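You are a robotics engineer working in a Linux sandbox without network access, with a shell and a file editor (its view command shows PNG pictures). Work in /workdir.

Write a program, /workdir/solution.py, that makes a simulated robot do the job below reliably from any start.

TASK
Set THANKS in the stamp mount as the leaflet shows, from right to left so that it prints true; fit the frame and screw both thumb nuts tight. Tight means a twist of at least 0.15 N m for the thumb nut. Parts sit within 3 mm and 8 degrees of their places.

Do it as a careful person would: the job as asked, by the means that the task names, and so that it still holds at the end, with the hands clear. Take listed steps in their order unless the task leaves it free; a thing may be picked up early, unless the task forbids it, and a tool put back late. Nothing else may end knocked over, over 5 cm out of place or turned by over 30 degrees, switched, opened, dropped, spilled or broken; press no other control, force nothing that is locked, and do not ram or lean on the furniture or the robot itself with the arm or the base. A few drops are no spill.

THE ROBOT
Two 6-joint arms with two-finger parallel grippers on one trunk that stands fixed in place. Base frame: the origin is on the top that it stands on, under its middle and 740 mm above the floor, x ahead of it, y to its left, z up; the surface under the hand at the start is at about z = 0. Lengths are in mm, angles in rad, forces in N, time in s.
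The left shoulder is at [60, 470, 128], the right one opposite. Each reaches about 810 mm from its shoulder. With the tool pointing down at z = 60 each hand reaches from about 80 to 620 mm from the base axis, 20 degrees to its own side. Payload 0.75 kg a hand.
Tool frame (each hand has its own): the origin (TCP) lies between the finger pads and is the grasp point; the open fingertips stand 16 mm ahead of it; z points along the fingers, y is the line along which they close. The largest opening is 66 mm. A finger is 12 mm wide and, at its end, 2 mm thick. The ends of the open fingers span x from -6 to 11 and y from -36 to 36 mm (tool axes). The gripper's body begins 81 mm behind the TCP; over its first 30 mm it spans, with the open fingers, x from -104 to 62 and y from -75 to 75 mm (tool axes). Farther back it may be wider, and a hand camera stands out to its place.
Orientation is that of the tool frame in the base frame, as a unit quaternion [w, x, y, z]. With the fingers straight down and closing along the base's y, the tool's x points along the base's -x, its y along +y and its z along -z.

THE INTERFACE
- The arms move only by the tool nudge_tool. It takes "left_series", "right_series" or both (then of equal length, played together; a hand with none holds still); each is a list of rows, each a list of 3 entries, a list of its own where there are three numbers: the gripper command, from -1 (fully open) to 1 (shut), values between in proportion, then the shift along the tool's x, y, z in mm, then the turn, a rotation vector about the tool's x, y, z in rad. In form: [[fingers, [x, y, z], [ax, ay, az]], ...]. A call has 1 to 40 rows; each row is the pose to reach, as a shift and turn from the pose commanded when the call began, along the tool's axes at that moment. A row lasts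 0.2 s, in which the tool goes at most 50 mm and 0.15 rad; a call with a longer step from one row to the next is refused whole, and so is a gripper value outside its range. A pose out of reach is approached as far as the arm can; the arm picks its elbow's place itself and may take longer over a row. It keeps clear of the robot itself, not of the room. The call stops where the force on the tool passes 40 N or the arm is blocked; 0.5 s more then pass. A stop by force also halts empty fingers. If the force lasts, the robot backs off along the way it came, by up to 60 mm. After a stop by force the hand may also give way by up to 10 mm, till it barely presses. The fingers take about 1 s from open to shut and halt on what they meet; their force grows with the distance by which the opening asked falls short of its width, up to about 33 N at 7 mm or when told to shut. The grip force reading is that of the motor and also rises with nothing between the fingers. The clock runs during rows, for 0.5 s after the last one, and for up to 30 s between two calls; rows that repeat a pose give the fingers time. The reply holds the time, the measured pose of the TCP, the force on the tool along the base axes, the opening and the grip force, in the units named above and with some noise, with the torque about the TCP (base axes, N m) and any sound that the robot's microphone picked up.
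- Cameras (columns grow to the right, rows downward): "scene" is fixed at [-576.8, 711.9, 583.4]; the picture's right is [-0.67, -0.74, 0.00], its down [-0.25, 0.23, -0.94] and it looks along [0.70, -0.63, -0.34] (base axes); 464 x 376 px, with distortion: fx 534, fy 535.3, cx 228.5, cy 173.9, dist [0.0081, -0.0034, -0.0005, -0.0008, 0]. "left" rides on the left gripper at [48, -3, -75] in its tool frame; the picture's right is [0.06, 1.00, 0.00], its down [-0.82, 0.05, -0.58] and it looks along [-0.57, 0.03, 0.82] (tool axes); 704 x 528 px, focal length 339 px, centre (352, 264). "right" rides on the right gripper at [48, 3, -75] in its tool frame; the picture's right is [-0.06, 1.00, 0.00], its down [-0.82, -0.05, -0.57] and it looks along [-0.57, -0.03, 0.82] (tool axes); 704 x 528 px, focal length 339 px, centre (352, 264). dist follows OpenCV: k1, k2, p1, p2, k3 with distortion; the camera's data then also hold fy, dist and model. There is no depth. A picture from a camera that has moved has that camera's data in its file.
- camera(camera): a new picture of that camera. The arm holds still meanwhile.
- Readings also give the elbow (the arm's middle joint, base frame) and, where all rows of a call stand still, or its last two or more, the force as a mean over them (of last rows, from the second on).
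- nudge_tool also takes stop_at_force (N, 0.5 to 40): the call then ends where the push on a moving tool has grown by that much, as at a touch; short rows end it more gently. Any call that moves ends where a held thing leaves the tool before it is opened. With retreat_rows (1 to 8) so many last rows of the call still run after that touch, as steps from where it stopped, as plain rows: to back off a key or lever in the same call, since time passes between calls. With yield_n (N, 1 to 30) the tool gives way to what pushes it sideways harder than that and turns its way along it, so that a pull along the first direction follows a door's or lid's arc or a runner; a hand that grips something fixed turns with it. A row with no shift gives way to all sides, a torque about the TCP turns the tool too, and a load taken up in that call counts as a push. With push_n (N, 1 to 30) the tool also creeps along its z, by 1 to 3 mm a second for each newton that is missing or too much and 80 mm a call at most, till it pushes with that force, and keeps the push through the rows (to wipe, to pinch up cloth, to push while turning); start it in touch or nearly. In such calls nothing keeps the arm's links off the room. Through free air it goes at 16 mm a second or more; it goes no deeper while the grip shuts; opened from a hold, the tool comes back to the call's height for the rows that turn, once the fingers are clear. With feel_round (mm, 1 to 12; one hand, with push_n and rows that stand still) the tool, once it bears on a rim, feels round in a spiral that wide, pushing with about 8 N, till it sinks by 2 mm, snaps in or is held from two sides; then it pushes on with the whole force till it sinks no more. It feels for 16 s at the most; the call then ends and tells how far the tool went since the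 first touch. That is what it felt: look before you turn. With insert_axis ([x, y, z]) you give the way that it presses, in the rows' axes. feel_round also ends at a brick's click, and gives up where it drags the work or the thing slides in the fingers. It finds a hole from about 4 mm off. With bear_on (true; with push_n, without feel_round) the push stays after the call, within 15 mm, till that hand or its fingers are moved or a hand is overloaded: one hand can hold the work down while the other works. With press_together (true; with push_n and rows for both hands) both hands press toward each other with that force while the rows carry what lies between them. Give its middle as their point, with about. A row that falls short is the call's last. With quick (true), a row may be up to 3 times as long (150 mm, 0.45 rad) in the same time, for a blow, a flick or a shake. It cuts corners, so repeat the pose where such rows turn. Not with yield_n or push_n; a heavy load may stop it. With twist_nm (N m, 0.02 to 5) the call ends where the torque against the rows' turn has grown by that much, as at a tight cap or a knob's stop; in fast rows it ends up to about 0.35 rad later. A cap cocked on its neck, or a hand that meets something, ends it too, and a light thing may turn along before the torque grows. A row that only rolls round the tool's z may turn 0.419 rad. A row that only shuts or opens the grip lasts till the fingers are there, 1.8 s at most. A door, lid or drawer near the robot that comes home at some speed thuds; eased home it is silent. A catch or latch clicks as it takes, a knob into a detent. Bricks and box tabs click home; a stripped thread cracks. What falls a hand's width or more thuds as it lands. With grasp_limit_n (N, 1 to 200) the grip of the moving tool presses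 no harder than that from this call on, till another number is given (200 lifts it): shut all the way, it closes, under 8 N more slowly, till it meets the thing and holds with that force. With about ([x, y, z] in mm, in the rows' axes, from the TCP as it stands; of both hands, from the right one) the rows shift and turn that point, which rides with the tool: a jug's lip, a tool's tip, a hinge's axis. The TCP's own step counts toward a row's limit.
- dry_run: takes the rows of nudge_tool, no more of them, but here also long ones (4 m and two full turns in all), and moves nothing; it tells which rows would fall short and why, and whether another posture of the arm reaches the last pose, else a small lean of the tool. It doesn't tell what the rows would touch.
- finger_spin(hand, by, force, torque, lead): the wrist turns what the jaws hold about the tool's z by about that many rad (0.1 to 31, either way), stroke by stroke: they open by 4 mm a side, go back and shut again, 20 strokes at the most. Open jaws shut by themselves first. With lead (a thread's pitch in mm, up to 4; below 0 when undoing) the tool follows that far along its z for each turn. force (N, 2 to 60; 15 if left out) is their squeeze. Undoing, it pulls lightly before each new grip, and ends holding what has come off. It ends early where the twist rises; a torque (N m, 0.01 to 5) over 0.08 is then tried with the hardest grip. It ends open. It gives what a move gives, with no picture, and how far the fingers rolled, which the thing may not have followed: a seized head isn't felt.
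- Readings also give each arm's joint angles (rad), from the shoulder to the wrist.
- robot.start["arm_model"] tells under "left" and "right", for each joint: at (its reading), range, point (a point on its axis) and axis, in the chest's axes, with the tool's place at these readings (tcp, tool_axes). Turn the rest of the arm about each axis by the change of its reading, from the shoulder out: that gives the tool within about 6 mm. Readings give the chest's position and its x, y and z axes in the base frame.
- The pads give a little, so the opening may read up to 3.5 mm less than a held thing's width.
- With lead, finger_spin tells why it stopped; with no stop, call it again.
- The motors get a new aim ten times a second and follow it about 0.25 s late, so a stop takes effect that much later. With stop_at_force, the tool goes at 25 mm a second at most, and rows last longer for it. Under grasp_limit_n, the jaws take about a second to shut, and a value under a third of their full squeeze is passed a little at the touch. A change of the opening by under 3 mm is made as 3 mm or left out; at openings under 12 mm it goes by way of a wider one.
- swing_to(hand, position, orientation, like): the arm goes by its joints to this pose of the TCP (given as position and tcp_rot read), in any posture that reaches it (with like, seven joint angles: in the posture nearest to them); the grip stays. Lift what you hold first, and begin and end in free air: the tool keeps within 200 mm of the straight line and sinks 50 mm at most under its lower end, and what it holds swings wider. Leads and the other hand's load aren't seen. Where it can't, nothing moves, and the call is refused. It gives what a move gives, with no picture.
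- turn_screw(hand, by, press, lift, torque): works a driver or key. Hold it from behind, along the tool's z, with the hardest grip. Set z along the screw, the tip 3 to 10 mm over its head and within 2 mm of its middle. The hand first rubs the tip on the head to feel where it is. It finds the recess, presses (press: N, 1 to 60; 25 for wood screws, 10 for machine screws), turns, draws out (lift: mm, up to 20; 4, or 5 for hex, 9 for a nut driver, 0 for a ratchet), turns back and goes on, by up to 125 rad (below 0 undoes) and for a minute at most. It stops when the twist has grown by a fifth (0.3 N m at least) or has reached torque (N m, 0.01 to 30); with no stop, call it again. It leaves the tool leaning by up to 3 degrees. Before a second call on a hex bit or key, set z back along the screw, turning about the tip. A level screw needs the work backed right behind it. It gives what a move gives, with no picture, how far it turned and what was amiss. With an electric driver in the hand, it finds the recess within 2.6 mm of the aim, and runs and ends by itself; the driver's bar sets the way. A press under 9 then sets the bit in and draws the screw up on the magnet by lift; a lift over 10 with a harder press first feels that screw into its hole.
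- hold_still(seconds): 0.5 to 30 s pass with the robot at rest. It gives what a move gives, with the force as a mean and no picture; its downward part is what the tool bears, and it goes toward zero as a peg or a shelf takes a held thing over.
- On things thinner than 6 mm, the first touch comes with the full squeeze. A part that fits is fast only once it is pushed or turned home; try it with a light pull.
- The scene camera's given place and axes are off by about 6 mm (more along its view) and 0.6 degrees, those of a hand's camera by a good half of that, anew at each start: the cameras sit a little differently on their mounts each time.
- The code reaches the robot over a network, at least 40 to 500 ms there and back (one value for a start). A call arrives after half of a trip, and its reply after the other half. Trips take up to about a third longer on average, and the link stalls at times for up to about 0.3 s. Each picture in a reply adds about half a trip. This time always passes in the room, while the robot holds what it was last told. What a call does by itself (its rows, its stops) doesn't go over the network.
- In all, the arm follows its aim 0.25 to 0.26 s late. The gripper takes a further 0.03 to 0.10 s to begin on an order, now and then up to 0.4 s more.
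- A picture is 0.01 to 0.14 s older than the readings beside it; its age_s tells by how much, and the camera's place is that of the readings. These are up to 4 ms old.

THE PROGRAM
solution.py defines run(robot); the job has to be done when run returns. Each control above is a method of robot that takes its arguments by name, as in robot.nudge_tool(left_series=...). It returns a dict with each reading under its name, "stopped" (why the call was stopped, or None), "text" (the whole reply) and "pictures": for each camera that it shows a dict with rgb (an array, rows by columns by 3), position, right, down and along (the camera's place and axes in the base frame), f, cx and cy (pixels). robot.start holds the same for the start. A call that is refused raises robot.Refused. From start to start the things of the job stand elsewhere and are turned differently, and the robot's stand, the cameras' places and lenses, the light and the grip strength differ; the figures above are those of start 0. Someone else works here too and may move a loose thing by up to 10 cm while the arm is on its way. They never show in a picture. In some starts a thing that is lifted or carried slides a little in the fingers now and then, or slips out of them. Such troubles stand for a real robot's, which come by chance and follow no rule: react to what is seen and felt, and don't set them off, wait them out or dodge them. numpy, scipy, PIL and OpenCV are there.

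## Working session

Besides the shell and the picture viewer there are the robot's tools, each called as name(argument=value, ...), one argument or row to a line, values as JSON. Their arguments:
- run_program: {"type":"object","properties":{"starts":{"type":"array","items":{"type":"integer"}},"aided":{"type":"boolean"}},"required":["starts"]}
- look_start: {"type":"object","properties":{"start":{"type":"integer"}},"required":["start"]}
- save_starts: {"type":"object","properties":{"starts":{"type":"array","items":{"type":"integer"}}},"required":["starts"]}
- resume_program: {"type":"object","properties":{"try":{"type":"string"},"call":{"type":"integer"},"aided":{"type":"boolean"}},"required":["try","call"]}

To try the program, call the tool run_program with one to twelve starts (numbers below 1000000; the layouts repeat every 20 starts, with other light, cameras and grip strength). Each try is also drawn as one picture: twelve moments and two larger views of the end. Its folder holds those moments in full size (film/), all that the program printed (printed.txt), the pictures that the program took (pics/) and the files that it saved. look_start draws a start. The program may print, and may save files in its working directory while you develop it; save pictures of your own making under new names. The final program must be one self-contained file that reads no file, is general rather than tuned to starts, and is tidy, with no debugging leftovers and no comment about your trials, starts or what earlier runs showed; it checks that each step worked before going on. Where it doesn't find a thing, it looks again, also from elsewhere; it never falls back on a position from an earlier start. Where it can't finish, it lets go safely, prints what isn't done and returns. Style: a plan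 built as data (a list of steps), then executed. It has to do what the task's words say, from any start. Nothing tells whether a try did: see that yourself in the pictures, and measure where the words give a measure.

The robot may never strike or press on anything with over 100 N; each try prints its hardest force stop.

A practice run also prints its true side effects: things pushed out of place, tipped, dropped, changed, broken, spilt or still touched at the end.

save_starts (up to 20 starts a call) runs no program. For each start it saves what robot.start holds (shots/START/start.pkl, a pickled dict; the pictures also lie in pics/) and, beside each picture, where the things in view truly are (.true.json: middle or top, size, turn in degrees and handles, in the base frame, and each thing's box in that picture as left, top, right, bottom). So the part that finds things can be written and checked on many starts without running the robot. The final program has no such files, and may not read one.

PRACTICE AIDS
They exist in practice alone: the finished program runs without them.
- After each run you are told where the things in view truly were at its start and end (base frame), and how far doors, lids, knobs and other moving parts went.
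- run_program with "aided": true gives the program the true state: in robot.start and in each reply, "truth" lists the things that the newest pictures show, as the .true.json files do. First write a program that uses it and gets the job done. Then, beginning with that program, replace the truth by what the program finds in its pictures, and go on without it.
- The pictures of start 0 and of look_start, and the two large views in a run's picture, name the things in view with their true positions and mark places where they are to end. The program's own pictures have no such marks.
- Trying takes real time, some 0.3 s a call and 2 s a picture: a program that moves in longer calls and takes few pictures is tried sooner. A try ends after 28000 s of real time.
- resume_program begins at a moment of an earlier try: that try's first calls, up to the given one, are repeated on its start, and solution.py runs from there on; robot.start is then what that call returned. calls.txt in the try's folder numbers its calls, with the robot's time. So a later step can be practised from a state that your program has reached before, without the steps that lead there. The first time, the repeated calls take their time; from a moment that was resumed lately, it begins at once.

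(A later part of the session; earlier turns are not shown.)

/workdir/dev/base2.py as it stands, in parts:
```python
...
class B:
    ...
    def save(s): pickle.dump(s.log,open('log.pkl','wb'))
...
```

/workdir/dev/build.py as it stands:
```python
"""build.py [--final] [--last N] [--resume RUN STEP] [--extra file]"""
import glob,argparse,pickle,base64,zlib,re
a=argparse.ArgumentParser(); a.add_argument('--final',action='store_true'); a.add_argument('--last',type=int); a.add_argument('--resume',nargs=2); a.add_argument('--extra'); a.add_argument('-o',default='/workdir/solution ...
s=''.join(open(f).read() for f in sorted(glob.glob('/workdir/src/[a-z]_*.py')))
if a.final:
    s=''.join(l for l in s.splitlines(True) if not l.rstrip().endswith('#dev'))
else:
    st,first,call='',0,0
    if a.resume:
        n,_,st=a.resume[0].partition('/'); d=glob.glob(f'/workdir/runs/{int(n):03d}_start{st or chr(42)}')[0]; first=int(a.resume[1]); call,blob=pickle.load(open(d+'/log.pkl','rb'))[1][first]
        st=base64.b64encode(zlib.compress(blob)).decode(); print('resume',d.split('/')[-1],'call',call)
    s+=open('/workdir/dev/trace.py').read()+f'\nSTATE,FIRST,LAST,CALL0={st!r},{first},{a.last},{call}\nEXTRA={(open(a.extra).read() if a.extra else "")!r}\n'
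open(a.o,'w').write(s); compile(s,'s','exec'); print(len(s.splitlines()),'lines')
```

run_program(
  starts=[500,501,502,503,504,505,506,507,508,509,510,511],
  aided=false,
)

```text
start 500: the program ran to its end; ended at 1126 s after 529 calls; force stops 0; side effects: none; picture: runs/028_start500/film.png
truly, at the start (base frame, mm): letter t block middle [159.0, -1.0, 14.0], turned 92.0 degrees; letter h block middle [392.0, 15.0, 14.0], turned 175.0 degrees; letter a block middle [437.0, 14.0, 14.0], turned 64.0 degrees; letter n block middle [452.0, -166.0, 14.0], turned 43.0 degrees; letter k block middle [319.0, 167.0, 14.0], turned 24.0 degrees; letter s block middle [248.0, 73.0, 14.0], turned -71.0 degrees; metal frame middle [237.0, -70.0, 14.0], turned -90.0 degrees; thumb nut middle [433.0, -49.0, 6.0], turned 167.0 degrees; thumb nut middle [398.0, -317.0, 6.0], turned -98.0 degrees; letter o block middle [439.0, 60.0, 14.0], turned -94.0 degrees; stamp mount middle [335.0, -70.0, 20.0], turned -90.0 degrees; letter u block middle [435.0, -96.0, 14.0], turned -87.0 degrees; frame rest middle [237.0, -70.0, 6.0], turned -90.0 degrees; leaflet middle [616.0, -20.0, 133.0], turned -89.0 degrees; wooden rod middle [238.0, 436.0, 20.0], turned 90.0 degrees; yellow ribbon spool middle [442.0, 436.0, 42.0], turned 0.0 degrees
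truly, at the end (base frame, mm): letter t block middle [335.0, -119.0, 32.0], turned -90.0 degrees; letter h block middle [335.0, -100.0, 32.0], turned -90.0 degrees; letter a block middle [336.0, -81.0, 32.0], turned -90.0 degrees; letter n block middle [336.0, -62.0, 32.0], turned -90.0 degrees; letter k block middle [336.0, -43.0, 32.0], turned -90.0 degrees; letter s block middle [335.0, -25.0, 32.0], turned -90.0 degrees; metal frame middle [335.0, -72.0, 28.0], turned 90.0 degrees; thumb nut middle [336.0, -163.0, 35.0], turned 58.0 degrees; thumb nut middle [336.0, 21.0, 35.0], turned -26.0 degrees; wooden rod middle [238.0, 436.0, 20.0], turned 90.0 degrees; rod rest middle [238.0, 433.0, 11.0], turned -90.0 degrees; stamp mount middle [336.0, -71.0, 20.0], turned -90.0 degrees; frame rest middle [237.0, -70.0, 6.0], turned -90.0 degrees; letter u block middle [435.0, -96.0, 14.0], turned -87.0 degrees; letter o block middle [439.0, 60.0, 14.0], turned -94.0 degrees
The first nut is tight: the wrist read 0.29 and 0.33 N m.
tighten second nut: the grasp on second nut missed
tighten second nut: the grasp on second nut missed
The second nut is tight: the wrist read 0.32 and 0.34 N m.
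THANKS is set, the frame is on and both nuts are tight.

start 501: the program ran to its end; ended at 1072 s after 440 calls; force stops 0; side effects: none; picture: runs/028_start501/film.png
truly, at the start (base frame, mm): letter t block middle [387.0, -154.0, 14.0], turned -12.0 degrees; letter h block middle [97.0, -214.0, 14.0], turned -45.0 degrees; letter a block middle [414.0, -37.0, 14.0], turned -71.0 degrees; letter n block middle [251.0, -335.0, 14.0], turned -157.0 degrees; letter k block middle [378.0, 164.0, 14.0], turned -23.0 degrees; letter s block middle [86.0, 2.0, 14.0], turned -49.0 degrees; metal frame middle [185.0, -86.0, 14.0], turned -88.0 degrees; thumb nut middle [164.0, 128.0, 6.0], turned 116.0 degrees; thumb nut middle [195.0, 67.0, 6.0], turned -17.0 degrees; letter o block middle [389.0, 60.0, 14.0], turned -94.0 degrees; stamp mount middle [285.0, -70.0, 20.0], turned -90.0 degrees; letter u block middle [385.0, -96.0, 14.0], turned -87.0 degrees; frame rest middle [185.0, -86.0, 6.0], turned -88.0 degrees; leaflet middle [573.0, -132.0, 133.0], turned -90.0 degrees; yellow ribbon spool middle [392.0, 436.0, 42.0], turned 0.0 degrees; wooden rod middle [188.0, 436.0, 20.0], turned 90.0 degrees
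truly, at the end (base frame, mm): letter t block middle [285.0, -117.0, 32.0], turned -90.0 degrees; letter h block middle [285.0, -98.0, 32.0], turned -90.0 degrees; letter a block middle [285.0, -79.0, 32.0], turned -90.0 degrees; letter n block middle [285.0, -61.0, 32.0], turned 90.0 degrees; letter k block middle [285.0, -42.0, 32.0], turned -90.0 degrees; letter s block middle [285.0, -23.0, 32.0], turned -90.0 degrees; metal frame middle [285.0, -69.0, 28.0], turned 90.0 degrees; thumb nut middle [285.0, -161.0, 35.0], turned -179.0 degrees; thumb nut middle [286.0, 23.0, 35.0], turned 58.0 degrees; wooden rod middle [188.0, 436.0, 20.0], turned 90.0 degrees; yellow ribbon spool middle [392.0, 436.0, 42.0], turned 0.0 degrees; rod rest middle [188.0, 433.0, 11.0], turned -90.0 degrees; dispenser cradle middle [285.0, 540.0, 29.0], turned -90.0 degrees; spool rest middle [392.0, 540.0, 18.0], turned -90.0 degrees; letter u block middle [385.0, -96.0, 14.0], turned -87.0 degrees; stamp mount middle [285.0, -69.0, 20.0], turned -90.0 degrees
The first nut is tight: the wrist read 0.33 and 0.32 N m.
The second nut is tight: the wrist read 0.33 and 0.30 N m.
THANKS is set, the frame is on and both nuts are tight.

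start 502: the program ran to its end; ended at 1227 s after 562 calls; force stops 0; side effects: none; picture: runs/028_start502/film.png
truly, at the start (base frame, mm): letter t block middle [405.0, 144.0, 14.0], turned 99.0 degrees; letter h block middle [502.0, -311.0, 14.0], turned 65.0 degrees; letter a block middle [164.0, 9.0, 14.0], turned 142.0 degrees; letter n block middle [368.0, -383.0, 14.0], turned -108.0 degrees; letter k block middle [392.0, 64.0, 14.0], turned 54.0 degrees; letter s block middle [397.0, 203.0, 14.0], turned 45.0 degrees; metal frame middle [241.0, -117.0, 14.0], turned -90.0 degrees; thumb nut middle [155.0, 70.0, 6.0], turned 95.0 degrees; thumb nut middle [427.0, -10.0, 6.0], turned 83.0 degrees; stamp mount middle [335.0, -70.0, 20.0], turned -90.0 degrees; frame rest middle [241.0, -117.0, 6.0], turned -90.0 degrees; letter u block middle [435.0, -96.0, 14.0], turned -87.0 degrees; letter o block middle [439.0, 60.0, 14.0], turned -94.0 degrees; leaflet middle [584.0, 17.0, 133.0], turned -91.0 degrees; wooden rod middle [238.0, 436.0, 20.0], turned 90.0 degrees; yellow ribbon spool middle [442.0, 436.0, 42.0], turned 0.0 degrees
truly, at the end (base frame, mm): letter t block middle [335.0, -118.0, 32.0], turned -90.0 degrees; letter h block middle [335.0, -99.0, 32.0], turned -90.0 degrees; letter a block middle [335.0, -80.0, 32.0], turned -90.0 degrees; letter n block middle [336.0, -61.0, 32.0], turned 90.0 degrees; letter k block middle [336.0, -42.0, 32.0], turned -90.0 degrees; letter s block middle [336.0, -23.0, 32.0], turned -90.0 degrees; metal frame middle [335.0, -69.0, 28.0], turned 90.0 degrees; thumb nut middle [334.0, -161.0, 35.0], turned 167.0 degrees; thumb nut middle [336.0, 22.0, 35.0], turned -116.0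 degrees; wooden rod middle [238.0, 436.0, 20.0], turned 90.0 degrees; rod rest middle [238.0, 433.0, 11.0], turned -90.0 degrees; frame rest middle [241.0, -117.0, 6.0], turned -90.0 degrees; stamp mount middle [335.0, -70.0, 20.0], turned -90.0 degrees; letter u block middle [435.0, -96.0, 14.0], turned -87.0 degrees; letter o block middle [439.0, 60.0, 14.0], turned -94.0 degrees
The first nut is tight: the wrist read 0.30 and 0.27 N m.
The second nut is tight: the wrist read 0.30 and 0.30 N m.
THANKS is set, the frame is on and both nuts are tight.

start 503: the program ran to its end; ended at 936 s after 434 calls; force stops 0; side effects: none; picture: runs/028_start503/film.png
truly, at the start (base frame, mm): letter t block middle [249.0, 147.0, 14.0], turned 49.0 degrees; letter h block middle [286.0, -309.0, 14.0], turned 45.0 degrees; letter a block middle [443.0, -146.0, 14.0], turned -134.0 degrees; letter n block middle [387.0, -350.0, 14.0], turned 82.0 degrees; letter k block middle [394.0, 3.0, 14.0], turned 159.0 degrees; letter s block middle [237.0, -225.0, 14.0], turned -171.0 degrees; metal frame middle [237.0, -70.0, 14.0], turned -90.0 degrees; thumb nut middle [159.0, 9.0, 6.0], turned 86.0 degrees; thumb nut middle [337.0, -263.0, 6.0], turned 27.0 degrees; letter o block middle [439.0, 60.0, 14.0], turned -94.0 degrees; stamp mount middle [335.0, -70.0, 20.0], turned -90.0 degrees; frame rest middle [237.0, -70.0, 6.0], turned -90.0 degrees; letter u block middle [435.0, -96.0, 14.0], turned -87.0 degrees; leaflet middle [602.0, -64.0, 133.0], turned -96.0 degrees; wooden rod middle [238.0, 436.0, 20.0], turned 90.0 degrees
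truly, at the end (base frame, mm): letter t block middle [335.0, -119.0, 32.0], turned -90.0 degrees; letter h block middle [335.0, -100.0, 32.0], turned -90.0 degrees; letter a block middle [335.0, -81.0, 32.0], turned -90.0 degrees; letter n block middle [335.0, -62.0, 32.0], turned -90.0 degrees; letter k block middle [335.0, -44.0, 32.0], turned -90.0 degrees; letter s block middle [335.0, -25.0, 32.0], turned -90.0 degrees; metal frame middle [335.0, -71.0, 28.0], turned 90.0 degrees; thumb nut middle [336.0, -163.0, 35.0], turned 156.0 degrees; thumb nut middle [336.0, 21.0, 35.0], turned 97.0 degrees; wooden rod middle [238.0, 436.0, 20.0], turned 90.0 degrees; stamp mount middle [336.0, -71.0, 20.0], turned -90.0 degrees; frame rest middle [237.0, -70.0, 6.0], turned -90.0 degrees; letter u block middle [435.0, -96.0, 14.0], turned -87.0 degrees; letter o block middle [439.0, 60.0, 14.0], turned -94.0 degrees; leaflet middle [602.0, -64.0, 133.0], turned -96.0 degrees
The first nut is tight: the wrist read 0.32 and 0.35 N m.
The second nut is tight: the wrist read 0.30 and 0.30 N m.
THANKS is set, the frame is on and both nuts are tight.

start 504: the program ran to its end; ended at 1072 s after 432 calls; force stops 0; side effects: none; picture: runs/028_start504/film.png
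truly, at the start (base frame, mm): letter t block middle [152.0, -215.0, 14.0], turned 7.0 degrees; letter h block middle [439.0, -149.0, 14.0], turned -151.0 degrees; letter a block middle [419.0, -210.0, 14.0], turned -41.0 degrees; letter n block middle [468.0, -50.0, 14.0], turned -169.0 degrees; letter k block middle [259.0, -196.0, 14.0], turned -130.0 degrees; letter s block middle [466.0, 10.0, 14.0], turned -140.0 degrees; metal frame middle [248.0, 37.0, 14.0], turned -97.0 degrees; thumb nut middle [279.0, 246.0, 6.0], turned 130.0 degrees; thumb nut middle [472.0, -258.0, 6.0], turned 174.0 degrees; frame rest middle [248.0, 37.0, 6.0], turned -97.0 degrees; stamp mount middle [335.0, -70.0, 20.0], turned -90.0 degrees; letter o block middle [439.0, 60.0, 14.0], turned -94.0 degrees; letter u block middle [435.0, -96.0, 14.0], turned -87.0 degrees; leaflet middle [614.0, -79.0, 133.0], turned -89.0 degrees; wooden rod middle [238.0, 436.0, 20.0], turned 90.0 degrees
truly, at the end (base frame, mm): letter t block middle [335.0, -118.0, 32.0], turned -90.0 degrees; letter h block middle [335.0, -99.0, 32.0], turned -90.0 degrees; letter a block middle [335.0, -80.0, 32.0], turned -90.0 degrees; letter n block middle [335.0, -61.0, 32.0], turned 90.0 degrees; letter k block middle [335.0, -42.0, 32.0], turned -90.0 degrees; letter s block middle [335.0, -23.0, 32.0], turned -90.0 degrees; metal frame middle [336.0, -70.0, 28.0], turned 90.0 degrees; thumb nut middle [336.0, -161.0, 35.0], turned -157.0 degrees; thumb nut middle [336.0, 23.0, 35.0], turned 157.0 degrees; wooden rod middle [238.0, 436.0, 20.0], turned 90.0 degrees; rod rest middle [238.0, 433.0, 11.0], turned -90.0 degrees; yellow ribbon spool middle [442.0, 436.0, 42.0], turned 0.0 degrees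; dispenser cradle middle [335.0, 540.0, 29.0], turned -90.0 degrees; stamp mount middle [336.0, -69.0, 20.0], turned -90.0 degrees; spool rest middle [442.0, 540.0, 18.0], turned -90.0 degrees; letter u block middle [435.0, -96.0, 14.0], turned -87.0 degrees
The first nut is tight: the wrist read 0.30 and 0.32 N m.
The second nut is tight: the wrist read 0.30 and 0.34 N m.
THANKS is set, the frame is on and both nuts are tight.

start 505: the program ran to its end; ended at 1006 s after 438 calls; force stops 0; side effects: none; picture: runs/028_start505/film.png
truly, at the start (base frame, mm): letter t block middle [386.0, -220.0, 14.0], turned 168.0 degrees; letter h block middle [114.0, -263.0, 14.0], turned 47.0 degrees; letter a block middle [323.0, 102.0, 14.0], turned -115.0 degrees; letter n block middle [380.0, -390.0, 14.0], turned -131.0 degrees; letter k block middle [362.0, 173.0, 14.0], turned -25.0 degrees; letter s block middle [181.0, -356.0, 14.0], turned 85.0 degrees; metal frame middle [191.0, -96.0, 14.0], turned -92.0 degrees; thumb nut middle [126.0, -79.0, 6.0], turned 127.0 degrees; thumb nut middle [266.0, -311.0, 6.0], turned 53.0 degrees; letter o block middle [389.0, 10.0, 14.0], turned -94.0 degrees; stamp mount middle [285.0, -120.0, 20.0], turned -90.0 degrees; letter u block middle [385.0, -146.0, 14.0], turned -87.0 degrees; leaflet middle [535.0, -140.0, 133.0], turned -89.0 degrees; frame rest middle [191.0, -96.0, 6.0], turned -92.0 degrees; yellow ribbon spool middle [392.0, 386.0, 42.0], turned 0.0 degrees; wooden rod middle [188.0, 386.0, 20.0], turned 90.0 degrees
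truly, at the end (base frame, mm): letter t block middle [286.0, -169.0, 32.0], turned -90.0 degrees; letter h block middle [286.0, -150.0, 32.0], turned -90.0 degrees; letter a block middle [286.0, -131.0, 32.0], turned -90.0 degrees; letter n block middle [286.0, -112.0, 32.0], turned 90.0 degrees; letter k block middle [286.0, -93.0, 32.0], turned -90.0 degrees; letter s block middle [286.0, -74.0, 32.0], turned -90.0 degrees; metal frame middle [287.0, -121.0, 28.0], turned 90.0 degrees; thumb nut middle [286.0, -28.0, 35.0], turned -159.0 degrees; thumb nut middle [286.0, -212.0, 35.0], turned 122.0 degrees; wooden rod middle [188.0, 386.0, 20.0], turned 90.0 degrees; yellow ribbon spool middle [392.0, 386.0, 42.0], turned 0.0 degrees; rod rest middle [188.0, 383.0, 11.0], turned -90.0 degrees; red ribbon spool middle [392.0, 438.0, 42.0], turned 0.0 degrees; dispenser cradle middle [285.0, 490.0, 29.0], turned -90.0 degrees; blue ribbon spool middle [392.0, 490.0, 42.0], turned 0.0 degrees; spool rest middle [392.0, 490.0, 18.0], turned -90.0 degrees
The first nut is tight: the wrist read 0.31 and 0.33 N m.
The second nut is tight: the wrist read 0.31 and 0.36 N m.
THANKS is set, the frame is on and both nuts are tight.

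start 506: the program ran to its end; ended at 1082 s after 427 calls; force stops 0; side effects: none; picture: runs/028_start506/film.png
truly, at the start (base frame, mm): letter t block middle [477.0, -35.0, 14.0], turned -10.0 degrees; letter h block middle [439.0, -192.0, 14.0], turned -152.0 degrees; letter a block middle [182.0, 115.0, 14.0], turned 112.0 degrees; letter n block middle [264.0, -263.0, 14.0], turned 112.0 degrees; letter k block middle [159.0, 61.0, 14.0], turned -57.0 degrees; letter s block middle [385.0, -244.0, 14.0], turned 102.0 degrees; metal frame middle [231.0, -37.0, 14.0], turned -89.0 degrees; thumb nut middle [175.0, -153.0, 6.0], turned -123.0 degrees; thumb nut middle [153.0, -213.0, 6.0], turned -69.0 degrees; letter o block middle [439.0, 60.0, 14.0], turned -94.0 degrees; stamp mount middle [335.0, -70.0, 20.0], turned -90.0 degrees; letter u block middle [435.0, -96.0, 14.0], turned -87.0 degrees; frame rest middle [231.0, -37.0, 6.0], turned -89.0 degrees; leaflet middle [613.0, -81.0, 133.0], turned -90.0 degrees; wooden rod middle [238.0, 436.0, 20.0], turned 90.0 degrees
truly, at the end (base frame, mm): letter t block middle [336.0, -119.0, 32.0], turned -90.0 degrees; letter h block middle [336.0, -100.0, 32.0], turned 90.0 degrees; letter a block middle [336.0, -81.0, 32.0], turned -90.0 degrees; letter n block middle [336.0, -62.0, 32.0], turned -90.0 degrees; letter k block middle [336.0, -44.0, 32.0], turned -90.0 degrees; letter s block middle [336.0, -25.0, 32.0], turned -90.0 degrees; metal frame middle [336.0, -72.0, 28.0], turned 90.0 degrees; thumb nut middle [336.0, 21.0, 35.0], turned -80.0 degrees; thumb nut middle [336.0, -163.0, 35.0], turned -4.0 degrees; wooden rod middle [238.0, 436.0, 20.0], turned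 90.0 degrees; stamp mount middle [336.0, -71.0, 20.0], turned -90.0 degrees; letter u block middle [435.0, -96.0, 14.0], turned -87.0 degrees; frame rest middle [231.0, -37.0, 6.0], turned -89.0 degrees; letter o block middle [439.0, 60.0, 14.0], turned -94.0 degrees
The first nut is tight: the wrist read 0.30 and 0.33 N m.
The second nut is tight: the wrist read 0.31 and 0.33 N m.
THANKS is set, the frame is on and both nuts are tight.

start 507: the program ran to its end; ended at 1131 s after 509 calls; force stops 0; side effects: none; picture: runs/028_start507/film.png
truly, at the start (base frame, mm): letter t block middle [421.0, 111.0, 14.0], turned -15.0 degrees; letter h block middle [404.0, -290.0, 14.0], turned -138.0 degrees; letter a block middle [283.0, 106.0, 14.0], turned 169.0 degrees; letter n block middle [541.0, -308.0, 14.0], turned -50.0 degrees; letter k block middle [385.0, -66.0, 14.0], turned -2.0 degrees; letter s block middle [405.0, -13.0, 14.0], turned 7.0 degrees; metal frame middle [200.0, -55.0, 14.0], turned -112.0 degrees; thumb nut middle [466.0, -10.0, 6.0], turned 138.0 degrees; thumb nut middle [326.0, -269.0, 6.0], turned 19.0 degrees; letter o block middle [439.0, 60.0, 14.0], turned -94.0 degrees; stamp mount middle [335.0, -70.0, 20.0], turned -90.0 degrees; letter u block middle [435.0, -96.0, 14.0], turned -87.0 degrees; frame rest middle [200.0, -55.0, 6.0], turned -112.0 degrees; leaflet middle [620.0, -46.0, 133.0], turned -92.0 degrees; wooden rod middle [238.0, 436.0, 20.0], turned 90.0 degrees; yellow ribbon spool middle [442.0, 436.0, 42.0], turned 0.0 degrees
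truly, at the end (base frame, mm): letter t block middle [335.0, -118.0, 32.0], turned -90.0 degrees; letter h block middle [335.0, -99.0, 32.0], turned -90.0 degrees; letter a block middle [335.0, -80.0, 32.0], turned -90.0 degrees; letter n block middle [335.0, -61.0, 32.0], turned 90.0 degrees; letter k block middle [335.0, -42.0, 32.0], turned -90.0 degrees; letter s block middle [335.0, -23.0, 32.0], turned -90.0 degrees; metal frame middle [335.0, -69.0, 28.0], turned -90.0 degrees; thumb nut middle [335.0, -161.0, 35.0], turned -156.0 degrees; thumb nut middle [336.0, 23.0, 35.0], turned 89.0 degrees; wooden rod middle [238.0, 436.0, 20.0], turned 90.0 degrees; rod rest middle [238.0, 433.0, 11.0], turned -90.0 degrees; yellow ribbon spool middle [442.0, 436.0, 42.0], turned 0.0 degrees; red ribbon spool middle [442.0, 488.0, 42.0], turned 0.0 degrees; dispenser cradle middle [335.0, 540.0, 29.0], turned -90.0 degrees; blue ribbon spool middle [442.0, 540.0, 42.0], turned 0.0 degrees; stamp mount middle [336.0, -69.0, 20.0], turned -90.0 degrees
The first nut is tight: the wrist read 0.32 and 0.33 N m.
The second nut is tight: the wrist read 0.33 and 0.31 N m.
THANKS is set, the frame is on and both nuts are tight.

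start 508: the program ran to its end; ended at 967 s after 447 calls; force stops 0; side effects: none; picture: runs/028_start508/film.png
truly, at the start (base frame, mm): letter t block middle [97.0, -237.0, 14.0], turned 42.0 degrees; letter h block middle [477.0, -344.0, 14.0], turned 96.0 degrees; letter a block middle [253.0, 62.0, 14.0], turned 20.0 degrees; letter n block middle [151.0, -349.0, 14.0], turned 124.0 degrees; letter k block middle [366.0, -76.0, 14.0], turned 159.0 degrees; letter s block middle [282.0, -325.0, 14.0], turned -29.0 degrees; metal frame middle [176.0, -133.0, 14.0], turned -92.0 degrees; thumb nut middle [398.0, -346.0, 6.0], turned 121.0 degrees; blue ribbon spool middle [392.0, 490.0, 42.0], turned 0.0 degrees; red ribbon spool middle [392.0, 438.0, 42.0], turned 0.0 degrees; green ribbon spool middle [392.0, 542.0, 42.0], turned 0.0 degrees; yellow ribbon spool middle [392.0, 386.0, 42.0], turned 0.0 degrees; leaflet middle [569.0, 490.0, 133.0], turned -90.0 degrees; orange ribbon spool middle [392.0, 594.0, 42.0], turned 0.0 degrees; spool rest middle [392.0, 490.0, 18.0], turned -90.0 degrees; dispenser cradle middle [285.0, 490.0, 29.0], turned -90.0 degrees
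truly, at the end (base frame, mm): letter t block middle [285.0, -168.0, 32.0], turned -90.0 degrees; letter h block middle [285.0, -149.0, 32.0], turned 90.0 degrees; letter a block middle [285.0, -130.0, 32.0], turned -90.0 degrees; letter n block middle [285.0, -111.0, 32.0], turned -90.0 degrees; letter k block middle [285.0, -92.0, 32.0], turned -90.0 degrees; letter s block middle [285.0, -73.0, 32.0], turned -90.0 degrees; metal frame middle [285.0, -120.0, 28.0], turned 90.0 degrees; thumb nut middle [284.0, -211.0, 35.0], turned -93.0 degrees; thumb nut middle [286.0, -27.0, 35.0], turned 163.0 degrees; wooden rod middle [188.0, 386.0, 20.0], turned 90.0 degrees; yellow ribbon spool middle [392.0, 386.0, 42.0], turned 0.0 degrees; rod rest middle [188.0, 383.0, 11.0], turned -90.0 degrees; red ribbon spool middle [392.0, 438.0, 42.0], turned 0.0 degrees; dispenser cradle middle [285.0, 490.0, 29.0], turned -90.0 degrees; blue ribbon spool middle [392.0, 490.0, 42.0], turned 0.0 degrees; spool rest middle [392.0, 490.0, 18.0], turned -90.0 degrees
The first nut is tight: the wrist read 0.30 and 0.32 N m.
The second nut is tight: the wrist read 0.32 and 0.35 N m.
THANKS is set, the frame is on and both nuts are tight.

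start 509: the program ran to its end; ended at 1038 s after 460 calls; force stops 0; side effects: none; picture: runs/028_start509/film.png
truly, at the start (base frame, mm): letter t block middle [459.0, -189.0, 14.0], turned 70.0 degrees; letter h block middle [272.0, -288.0, 14.0], turned 91.0 degrees; letter a block middle [404.0, 193.0, 14.0], turned -16.0 degrees; letter n block middle [367.0, -288.0, 14.0], turned 12.0 degrees; letter k block middle [382.0, 115.0, 14.0], turned 125.0 degrees; letter s block middle [410.0, -323.0, 14.0], turned -153.0 degrees; metal frame middle [236.0, -74.0, 14.0], turned -93.0 degrees; thumb nut middle [295.0, 106.0, 6.0], turned 61.0 degrees; thumb nut middle [115.0, -184.0, 6.0], turned 156.0 degrees; stamp mount middle [335.0, -70.0, 20.0], turned -90.0 degrees; letter o block middle [439.0, 60.0, 14.0], turned -94.0 degrees; frame rest middle [236.0, -74.0, 6.0], turned -93.0 degrees; letter u block middle [435.0, -96.0, 14.0], turned -87.0 degrees; leaflet middle [616.0, -32.0, 133.0], turned -94.0 degrees
truly, at the end (base frame, mm): letter t block middle [334.0, -119.0, 32.0], turned -90.0 degrees; letter h block middle [334.0, -100.0, 32.0], turned -90.0 degrees; letter a block middle [335.0, -81.0, 32.0], turned -90.0 degrees; letter n block middle [335.0, -62.0, 32.0], turned -91.0 degrees; letter k block middle [335.0, -43.0, 32.0], turned -91.0 degrees; letter s block middle [335.0, -24.0, 32.0], turned -91.0 degrees; metal frame middle [335.0, -70.0, 28.0], turned 90.0 degrees; thumb nut middle [336.0, 21.0, 35.0], turned -103.0 degrees; thumb nut middle [334.0, -163.0, 35.0], turned -130.0 degrees; frame rest middle [236.0, -74.0, 6.0], turned -93.0 degrees; stamp mount middle [335.0, -71.0, 20.0], turned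 -91.0 degrees; letter u block middle [435.0, -96.0, 14.0], turned -87.0 degrees; letter o block middle [439.0, 60.0, 14.0], turned -94.0 degrees
The first nut is tight: the wrist read 0.30 and 0.31 N m.
The second nut is tight: the wrist read 0.31 and 0.26 N m.
THANKS is set, the frame is on and both nuts are tight.

start 510: the program ran to its end; ended at 1157 s after 488 calls; force stops 0; side effects: none; picture: runs/028_start510/film.png
truly, at the start (base frame, mm): letter t block middle [253.0, -362.0, 14.0], turned -126.0 degrees; letter h block middle [396.0, -100.0, 14.0], turned 3.0 degrees; letter a block middle [223.0, 152.0, 14.0], turned 112.0 degrees; letter n block middle [340.0, -277.0, 14.0], turned 98.0 degrees; letter k block middle [115.0, 12.0, 14.0], turned 20.0 degrees; letter s block middle [615.0, 65.0, 14.0], turned 11.0 degrees; metal frame middle [214.0, -85.0, 14.0], turned -93.0 degrees; thumb nut middle [376.0, 200.0, 6.0], turned -165.0 degrees; thumb nut middle [265.0, -259.0, 6.0], turned 41.0 degrees; stamp mount middle [335.0, -70.0, 20.0], turned -90.0 degrees; frame rest middle [214.0, -85.0, 6.0], turned -93.0 degrees; letter o block middle [439.0, 60.0, 14.0], turned -94.0 degrees; letter u block middle [435.0, -96.0, 14.0], turned -87.0 degrees; leaflet middle [571.0, -201.0, 133.0], turned -89.0 degrees; wooden rod middle [238.0, 436.0, 20.0], turned 90.0 degrees
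truly, at the end (base frame, mm): letter t block middle [336.0, -117.0, 32.0], turned -90.0 degrees; letter h block middle [335.0, -99.0, 32.0], turned -90.0 degrees; letter a block middle [335.0, -80.0, 32.0], turned -90.0 degrees; letter n block middle [335.0, -61.0, 32.0], turned -90.0 degrees; letter k block middle [335.0, -42.0, 32.0], turned -90.0 degrees; letter s block middle [335.0, -23.0, 32.0], turned -90.0 degrees; metal frame middle [336.0, -69.0, 28.0], turned 90.0 degrees; thumb nut middle [336.0, -161.0, 35.0], turned -96.0 degrees; thumb nut middle [336.0, 23.0, 35.0], turned 117.0 degrees; wooden rod middle [238.0, 436.0, 20.0], turned 90.0 degrees; rod rest middle [238.0, 433.0, 11.0], turned -90.0 degrees; dispenser cradle middle [335.0, 540.0, 29.0], turned -90.0 degrees; frame rest middle [215.0, -85.0, 6.0], turned -93.0 degrees; stamp mount middle [336.0, -69.0, 20.0], turned -90.0 degrees; spool rest middle [442.0, 540.0, 18.0], turned -90.0 degrees; leaflet middle [571.0, -201.0, 133.0], turned -89.0 degrees
The first nut is tight: the wrist read 0.31 and 0.27 N m.
The second nut is tight: the wrist read 0.30 and 0.31 N m.
THANKS is set, the frame is on and both nuts are tight.

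start 511: the program ran to its end; ended at 1023 s after 465 calls; force stops 0; side effects: none; picture: runs/028_start511/film.png
truly, at the start (base frame, mm): letter t block middle [428.0, -280.0, 14.0], turned -159.0 degrees; letter h block middle [479.0, -259.0, 14.0], turned 71.0 degrees; letter a block middle [272.0, 106.0, 14.0], turned -71.0 degrees; letter n block middle [416.0, -39.0, 14.0], turned -26.0 degrees; letter k block middle [448.0, -152.0, 14.0], turned -10.0 degrees; letter s block middle [110.0, -117.0, 14.0], turned 25.0 degrees; metal frame middle [246.0, -75.0, 14.0], turned -92.0 degrees; thumb nut middle [471.0, 142.0, 6.0], turned 24.0 degrees; thumb nut middle [173.0, -280.0, 6.0], turned 149.0 degrees; letter o block middle [439.0, 60.0, 14.0], turned -94.0 degrees; stamp mount middle [335.0, -70.0, 20.0], turned -90.0 degrees; letter u block middle [435.0, -96.0, 14.0], turned -87.0 degrees; frame rest middle [246.0, -75.0, 6.0], turned -92.0 degrees; leaflet middle [624.0, -92.0, 133.0], turned -93.0 degrees
truly, at the end (base frame, mm): letter t block middle [335.0, -119.0, 32.0], turned -90.0 degrees; letter h block middle [335.0, -100.0, 32.0], turned -90.0 degrees; letter a block middle [335.0, -81.0, 32.0], turned -90.0 degrees; letter n block middle [335.0, -62.0, 32.0], turned 90.0 degrees; letter k block middle [335.0, -43.0, 32.0], turned -90.0 degrees; letter s block middle [335.0, -24.0, 32.0], turned -90.0 degrees; metal frame middle [335.0, -71.0, 28.0], turned 90.0 degrees; thumb nut middle [335.0, -163.0, 35.0], turned 31.0 degrees; thumb nut middle [336.0, 21.0, 35.0], turned -139.0 degrees; frame rest middle [246.0, -75.0, 6.0], turned -92.0 degrees; stamp mount middle [335.0, -71.0, 20.0], turned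 -90.0 degrees; letter u block middle [435.0, -96.0, 14.0], turned -87.0 degrees; letter o block middle [439.0, 60.0, 14.0], turned -94.0 degrees
The first nut is tight: the wrist read 0.32 and 0.32 N m.
The second nut is tight: the wrist read 0.37 and 0.36 N m.
THANKS is set, the frame is on and both nuts are tight.
```

View /workdir/runs/028_start500/film.png

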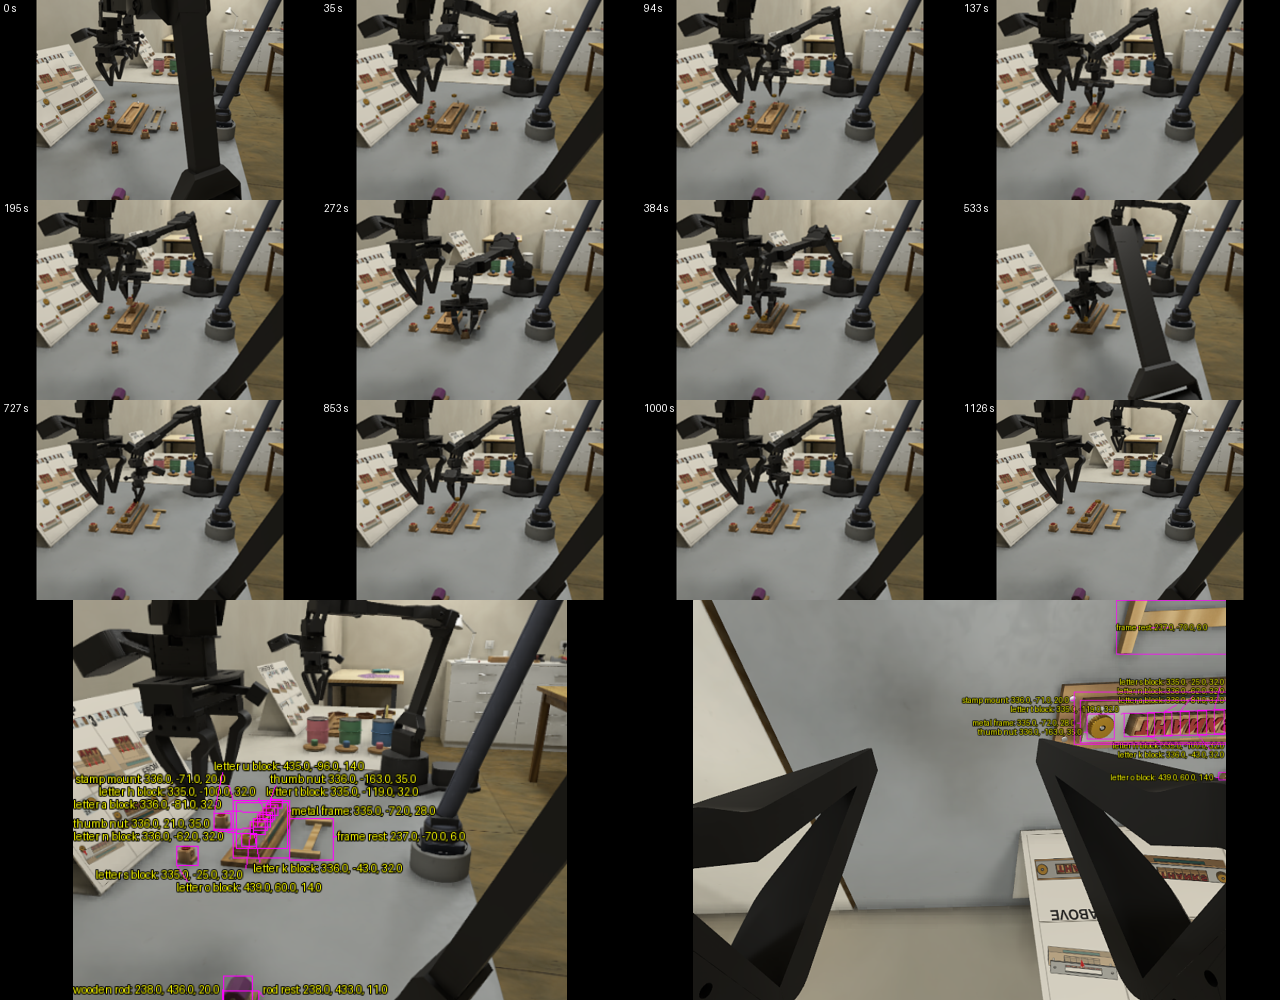

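```bash
cd /workdir; ls runs/028_start500 runs/028_start500/film; ls runs/028_start500/pics | tail -30; wc runs/028_start500/calls.txt; sed -n 400,530p runs/028_start500/calls.txt | cut -c1-170
```

```text
runs/028_start500:
calls.txt
film
film.png
pics
printed.txt
solution.py

runs/028_start500/film:
00_0s.png
01_35s.png
02_94s.png
03_137s.png
04_195s.png
05_272s.png
06_384s.png
07_533s.png
08_727s.png
09_853s.png
10_1000s.png
11_1126s.png
427_right.json
427_right.png
430_right.json
430_right.png
433_right.json
433_right.png
436_right.json
436_right.png
448_right.json
448_right.png
456_right.json
456_right.png
465_right.json
465_right.png
467_right.json
467_right.png
474_right.json
474_right.png
480_right.json
480_right.png
489_right.json
489_right.png
573_right.json
573_right.png
576_left.json
576_left.png
579_right.json
579_right.png
583_right.json
583_right.png
  529  2116 11765 runs/028_start500/calls.txt
400 817.2 s nudge_tool
401 818.2 s nudge_tool
402 820.5 s nudge_tool
403 825.2 s nudge_tool
404 827.7 s nudge_tool
405 829.3 s nudge_tool
406 829.4 s camera
407 831.2 s nudge_tool
408 833.0 s nudge_tool
409 834.7 s nudge_tool
410 836.1 s nudge_tool
411 837.3 s nudge_tool
412 839.2 s nudge_tool
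413 842.1 s nudge_tool
414 843.1 s nudge_tool
415 843.2 s camera
416 846.7 s nudge_tool
417 846.8 s camera
418 850.2 s nudge_tool
419 851.6 s nudge_tool
420 852.7 s nudge_tool
421 853.7 s nudge_tool
422 855.2 s nudge_tool
423 855.3 s camera
424 858.4 s nudge_tool
425 859.8 s nudge_tool
426 861.1 s nudge_tool
427 862.1 s nudge_tool
428 863.5 s nudge_tool
429 863.6 s camera
430 867.0 s nudge_tool
431 868.6 s nudge_tool
432 869.5 s nudge_tool
433 878.2 s nudge_tool
434 879.2 s nudge_tool
435 880.9 s nudge_tool
436 885.5 s nudge_tool
437 887.8 s nudge_tool
438 887.9 s camera
439 893.7 s nudge_tool
440 895.4 s nudge_tool
441 897.0 s nudge_tool
442 898.4 s nudge_tool
443 899.6 s nudge_tool
444 900.5 s nudge_tool
445 910.1 s nudge_tool
446 911.1 s nudge_tool
447 912.8 s nudge_tool
448 917.5 s nudge_tool
449 922.1 s nudge_tool
450 923.1 s nudge_tool
451 924.8 s nudge_tool
452 925.8 s nudge_tool
453 926.6 s nudge_tool
454 934.6 s nudge_tool
455 935.7 s nudge_tool
456 937.3 s nudge_tool
457 942.0 s nudge_tool
458 946.6 s nudge_tool
459 947.7 s nudge_tool
460 949.3 s nudge_tool
461 950.5 s nudge_tool
462 951.4 s nudge_tool
463 963.0 s nudge_tool
464 964.0 s nudge_tool
465 965.6 s nudge_tool
466 970.6 s nudge_tool
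467 975.2 s nudge_tool
468 976.2 s nudge_tool
469 977.9 s nudge_tool
470 978.9 s nudge_tool
471 979.7 s nudge_tool
472 992.5 s nudge_tool
473 993.5 s nudge_tool
474 995.2 s nudge_tool
475 999.9 s nudge_tool
476 1004.5 s nudge_tool
477 1005.5 s nudge_tool
478 1007.2 s nudge_tool
479 1008.4 s nudge_tool
480 1009.2 s nudge_tool
481 1018.5 s nudge_tool
482 1019.5 s nudge_tool
483 1021.1 s nudge_tool
484 1025.9 s nudge_tool
485 1030.5 s nudge_tool
486 1031.5 s nudge_tool
487 1033.2 s nudge_tool
488 1034.2 s nudge_tool
489 1035.0 s nudge_tool
490 1044.2 s nudge_tool
491 1045.3 s nudge_tool
492 1046.9 s nudge_tool
493 1051.6 s nudge_tool
494 1056.2 s nudge_tool
495 1057.3 s nudge_tool
496 1059.1 s nudge_tool
497 1060.3 s nudge_tool
498 1061.2 s nudge_tool
499 1066.7 s nudge_tool
500 1067.6 s nudge_tool
501 1068.4 s nudge_tool
502 1069.4 s nudge_tool
503 1071.1 s nudge_tool
504 1071.9 s swing_to
505 1076.6 s nudge_tool
506 1078.8 s nudge_tool
507 1080.6 s nudge_tool
508 1081.8 s nudge_tool
509 1082.7 s nudge_tool
510 1083.5 s nudge_tool
511 1084.3 s nudge_tool
512 1085.2 s nudge_tool
513 1086.1 s nudge_tool
514 1086.9 s nudge_tool
515 1087.9 s nudge_tool
516 1089.6 s nudge_tool
517 1093.4 s nudge_tool
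518 1093.5 s camera
519 1098.6 s nudge_tool
520 1102.2 s nudge_tool
521 1102.3 s camera
522 1107.5 s nudge_tool
523 1111.2 s nudge_tool
524 1111.3 s camera
525 1117.6 s nudge_tool
526 1119.6 s nudge_tool
527 1119.7 s camera
528 1122.2 s nudge_tool
529 1125.9 s nudge_tool
```

```bash
cd /workdir && ls runs/028_start500/pics/*.png | sed 's/.*\///' | tr '\n' ' '; grep camera runs/028_start500/calls.txt | tr '\n' ';' | sed 's/ s camera//g'; echo; sed -n 310,400p runs/028_start500/calls.txt | sed 's/ s nudge_tool//' | tr '\n' ';'
```

```text
000_left.png 000_right.png 000_scene.png 006_left.png 008_left.png 010_left.png 013_left.png 015_left.png 019_right.png 022_right.png 024_right.png 026_right.png 029_right.png 031_right.png 033_right.png 036_right.png 040_right.png 050_right.png 054_right.png 064_right.png 070_right.png 082_right.png 086_right.png 095_right.png 099_right.png 111_right.png 114_right.png 122_right.png 126_right.png 135_right.png 138_right.png 146_right.png 151_left.png 159_left.png 162_left.png 170_left.png 176_right.png 193_right.png 198_right.png 206_right.png 208_right.png 211_right.png 214_right.png 219_right.png 227_right.png 230_right.png 237_right.png 240_right.png 248_right.png 250_right.png 261_left.png 365_left.png 369_right.png 380_right.png 383_right.png 388_right.png 400_right.png 417_right.png 427_right.png 430_right.png 433_right.png 436_right.png 448_right.png 456_right.png 465_right.png 467_right.png 474_right.png 480_right.png 489_right.png 573_right.png 576_left.png 579_right.png 583_right.png 5 7.6;7 9.5;9 11.3;11 13.2;13 15.0;16 22.6;18 24.4;20 26.3;22 28.1;24 30.0;26 31.9;28 33.7;30 35.6;33 63.4;41 78.1;44 82.5;52 93.8;56 105.5;66 125.6;69 130.1;77 141.5;80 146.4;90 164.9;93 168.8;100 178.7;103 183.5;111 196.9;114 201.3;121 211.3;125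 219.8;132 232.1;135 236.8;142 248.0;147 258.8;163 282.3;167 288.5;175 299.0;177 301.1;179 303.1;182 311.1;186 320.4;194 336.1;196 338.9;203 348.3;206 354.8;213 366.4;215 369.5;225 394.0;320 629.0;324 639.3;335 655.4;337 659.0;342 666.1;353 690.6;369 740.1;379 761.4;381 766.1;384 774.1;387 791.0;398 813.5;406 829.4;415 843.2;417 846.8;423 855.3;429 863.6;438 887.9;518 1093.5;521 1102.3;524 1111.3;527 1119.7;
310 615.3;311 616.2;312 617.0;313 617.8;314 618.7;315 619.5;316 620.9;317 622.6;318 627.3;319 628.9;320 629.0 s camera;321 634.5;322 637.5;323 639.2;324 639.3 s camera;325 640.9;326 642.8;327 644.4;328 645.8;329 647.5;330 648.9;331 650.1;332 652.2;333 654.2;334 655.3;335 655.4 s camera;336 658.9;337 659.0 s camera;338 662.3;339 663.5;340 664.5;341 666.0;342 666.1 s camera;343 669.1;344 670.8;345 672.0;346 673.0;347 673.9;348 680.9;349 681.9;350 683.6;351 688.3;352 690.5;353 690.6 s camera;354 696.5;355 698.1;356 699.3;357 700.2;358 712.6;359 713.6;360 715.2;361 720.0;362 724.6;363 725.8;364 727.4;365 733.0;366 734.1;367 735.9;368 740.0;369 740.1 s camera;370 746.2;371 747.8;372 749.5;373 751.1;374 752.5;375 753.6;376 755.4;377 760.1;378 761.3;379 761.4 s camera;380 766.0;381 766.1 s camera;382 770.9;383 774.0;384 774.1 s camera;385 789.9;386 790.9;387 791.0 s camera;388 792.8;389 794.7;390 796.1;391 797.6;392 798.6;393 800.4;394 805.2;395 809.9;396 811.7;397 813.3;398 813.5 s camera;399 815.6;400 817.2;
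```

```bash
cd /workdir && python3 - <<'E'
from PIL import Image,ImageDraw
ns=['380','383','388','400','417','427','430','433','436','448','456','465']
W,H=470,352
m=Image.new('RGB',(W*4,H*3))
for k,n in enumerate(ns):
    im=Image.open(f'runs/028_start500/pics/{n}_right.png').convert('RGB').resize((W,H),Image.LANCZOS); ImageDraw.Draw(im).text((4,4),n,fill=(255,255,0)); m.paste(im,(k%4*W,k//4*H))
m.save('/tmp/m.png')
E
```

```text
(no output)
```

View /tmp/m.png

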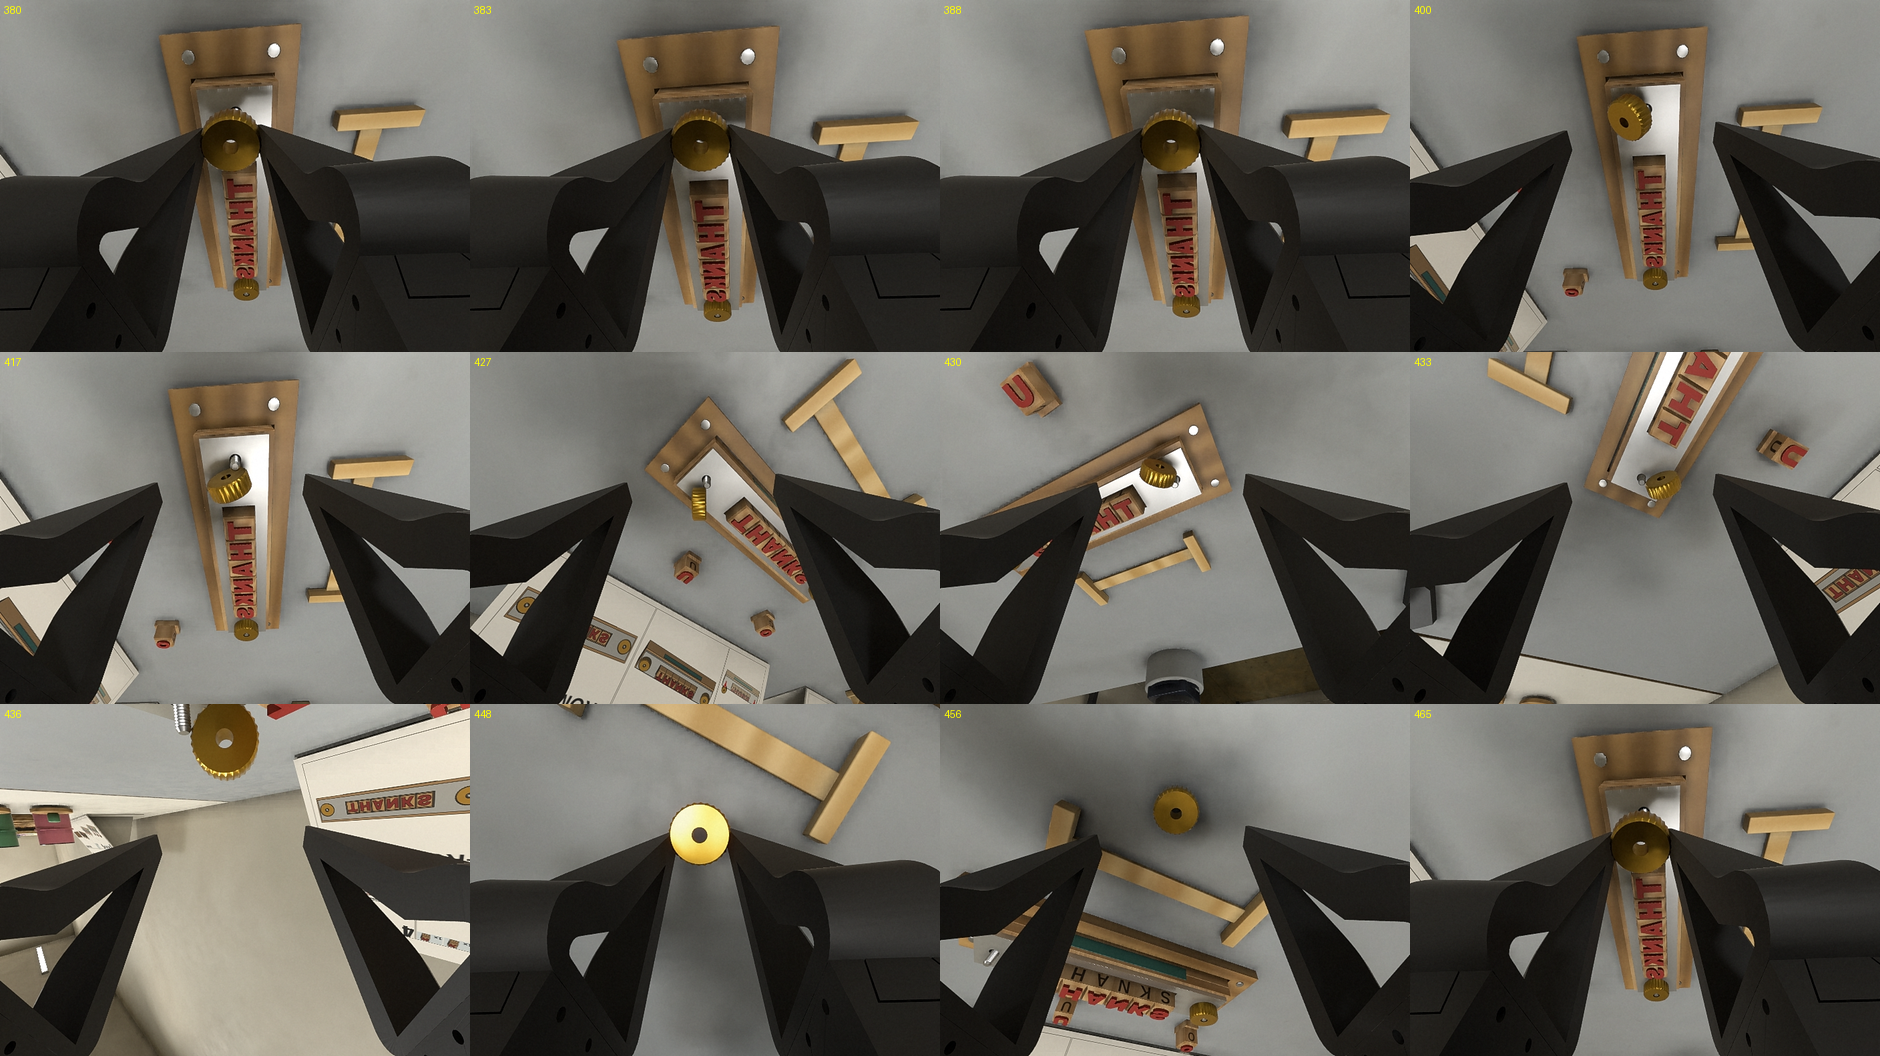

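```bash
cd /workdir && cat > solution.py <<'E'
def run(robot):
    s = robot.start
    print({k: s[k] for k in s if k.startswith('right_')})
    r = robot.camera(camera='right')
    print([(t['name'], t['centre'], t['tilt']) for t in r['truth'] if t['name'] in ('thumb nut', 'stamp mount')])
E
```

```text
(no output)
```

resume_program(
  try="028_start500",
  call=346,
  aided=true,
)

```text
start 500: the program ran to its end; ended at 673 s after 1 calls; force stops 0; side effects: type nut is still touched; picture: runs/029_start500/film.png
truly, at the start (base frame, mm): letter t block middle [159.0, -1.0, 14.0], turned 92.0 degrees; letter h block middle [392.0, 15.0, 14.0], turned 175.0 degrees; letter a block middle [437.0, 14.0, 14.0], turned 64.0 degrees; letter n block middle [452.0, -166.0, 14.0], turned 43.0 degrees; letter k block middle [319.0, 167.0, 14.0], turned 24.0 degrees; letter s block middle [248.0, 73.0, 14.0], turned -71.0 degrees; metal frame middle [237.0, -70.0, 14.0], turned -90.0 degrees; thumb nut middle [433.0, -49.0, 6.0], turned 167.0 degrees; thumb nut middle [398.0, -317.0, 6.0], turned -98.0 degrees; letter o block middle [439.0, 60.0, 14.0], turned -94.0 degrees; stamp mount middle [335.0, -70.0, 20.0], turned -90.0 degrees; letter u block middle [435.0, -96.0, 14.0], turned -87.0 degrees; frame rest middle [237.0, -70.0, 6.0], turned -90.0 degrees; leaflet middle [616.0, -20.0, 133.0], turned -89.0 degrees; wooden rod middle [238.0, 436.0, 20.0], turned 90.0 degrees; yellow ribbon spool middle [442.0, 436.0, 42.0], turned 0.0 degrees
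truly, at the end (base frame, mm): letter t block middle [335.0, -118.0, 32.0], turned -90.0 degrees; letter h block middle [335.0, -99.0, 32.0], turned -90.0 degrees; letter a block middle [335.0, -80.0, 32.0], turned -90.0 degrees; letter n block middle [335.0, -61.0, 32.0], turned -90.0 degrees; letter k block middle [335.0, -42.0, 32.0], turned -90.0 degrees; letter s block middle [335.0, -23.0, 32.0], turned -90.0 degrees; metal frame middle [335.0, -70.0, 28.0], turned 90.0 degrees; thumb nut middle [335.0, -159.0, 45.0], turned -166.0 degrees; thumb nut middle [336.0, 22.0, 35.0], turned -27.0 degrees; stamp mount middle [335.0, -70.0, 20.0], turned -90.0 degrees; letter u block middle [435.0, -96.0, 14.0], turned -87.0 degrees; frame rest middle [237.0, -70.0, 6.0], turned -90.0 degrees; wooden rod middle [238.0, 436.0, 20.0], turned 90.0 degrees; letter o block middle [439.0, 60.0, 14.0], turned -94.0 degrees; rod rest middle [238.0, 433.0, 11.0], turned -90.0 degrees; yellow ribbon spool middle [442.0, 436.0, 42.0], turned 0.0 degrees
{'right_position': [331.6, -148.8, 57.6], 'right_tcp_rot': [-0.032, 0.709, -0.705, 0.005], 'right_ft_force': [1.9, 4.2, 16.0], 'right_moment': [-0.38, 0.38, -0.05], 'right_width': 24.4, 'right_grasp_force': 24.0, 'right_joint angles': [0.876, 0.293, 0.0, 1.768, -0.019, 1.019, -0.691], 'right_elbow': [152.0, -359.9, 398.2]}
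[('thumb nut', [335.0, -159.0, 45.0], 7), ('thumb nut', [336.0, 22.0, 35.0], 0), ('stamp mount', [335.0, -70.0, 20.0], 0)]
```

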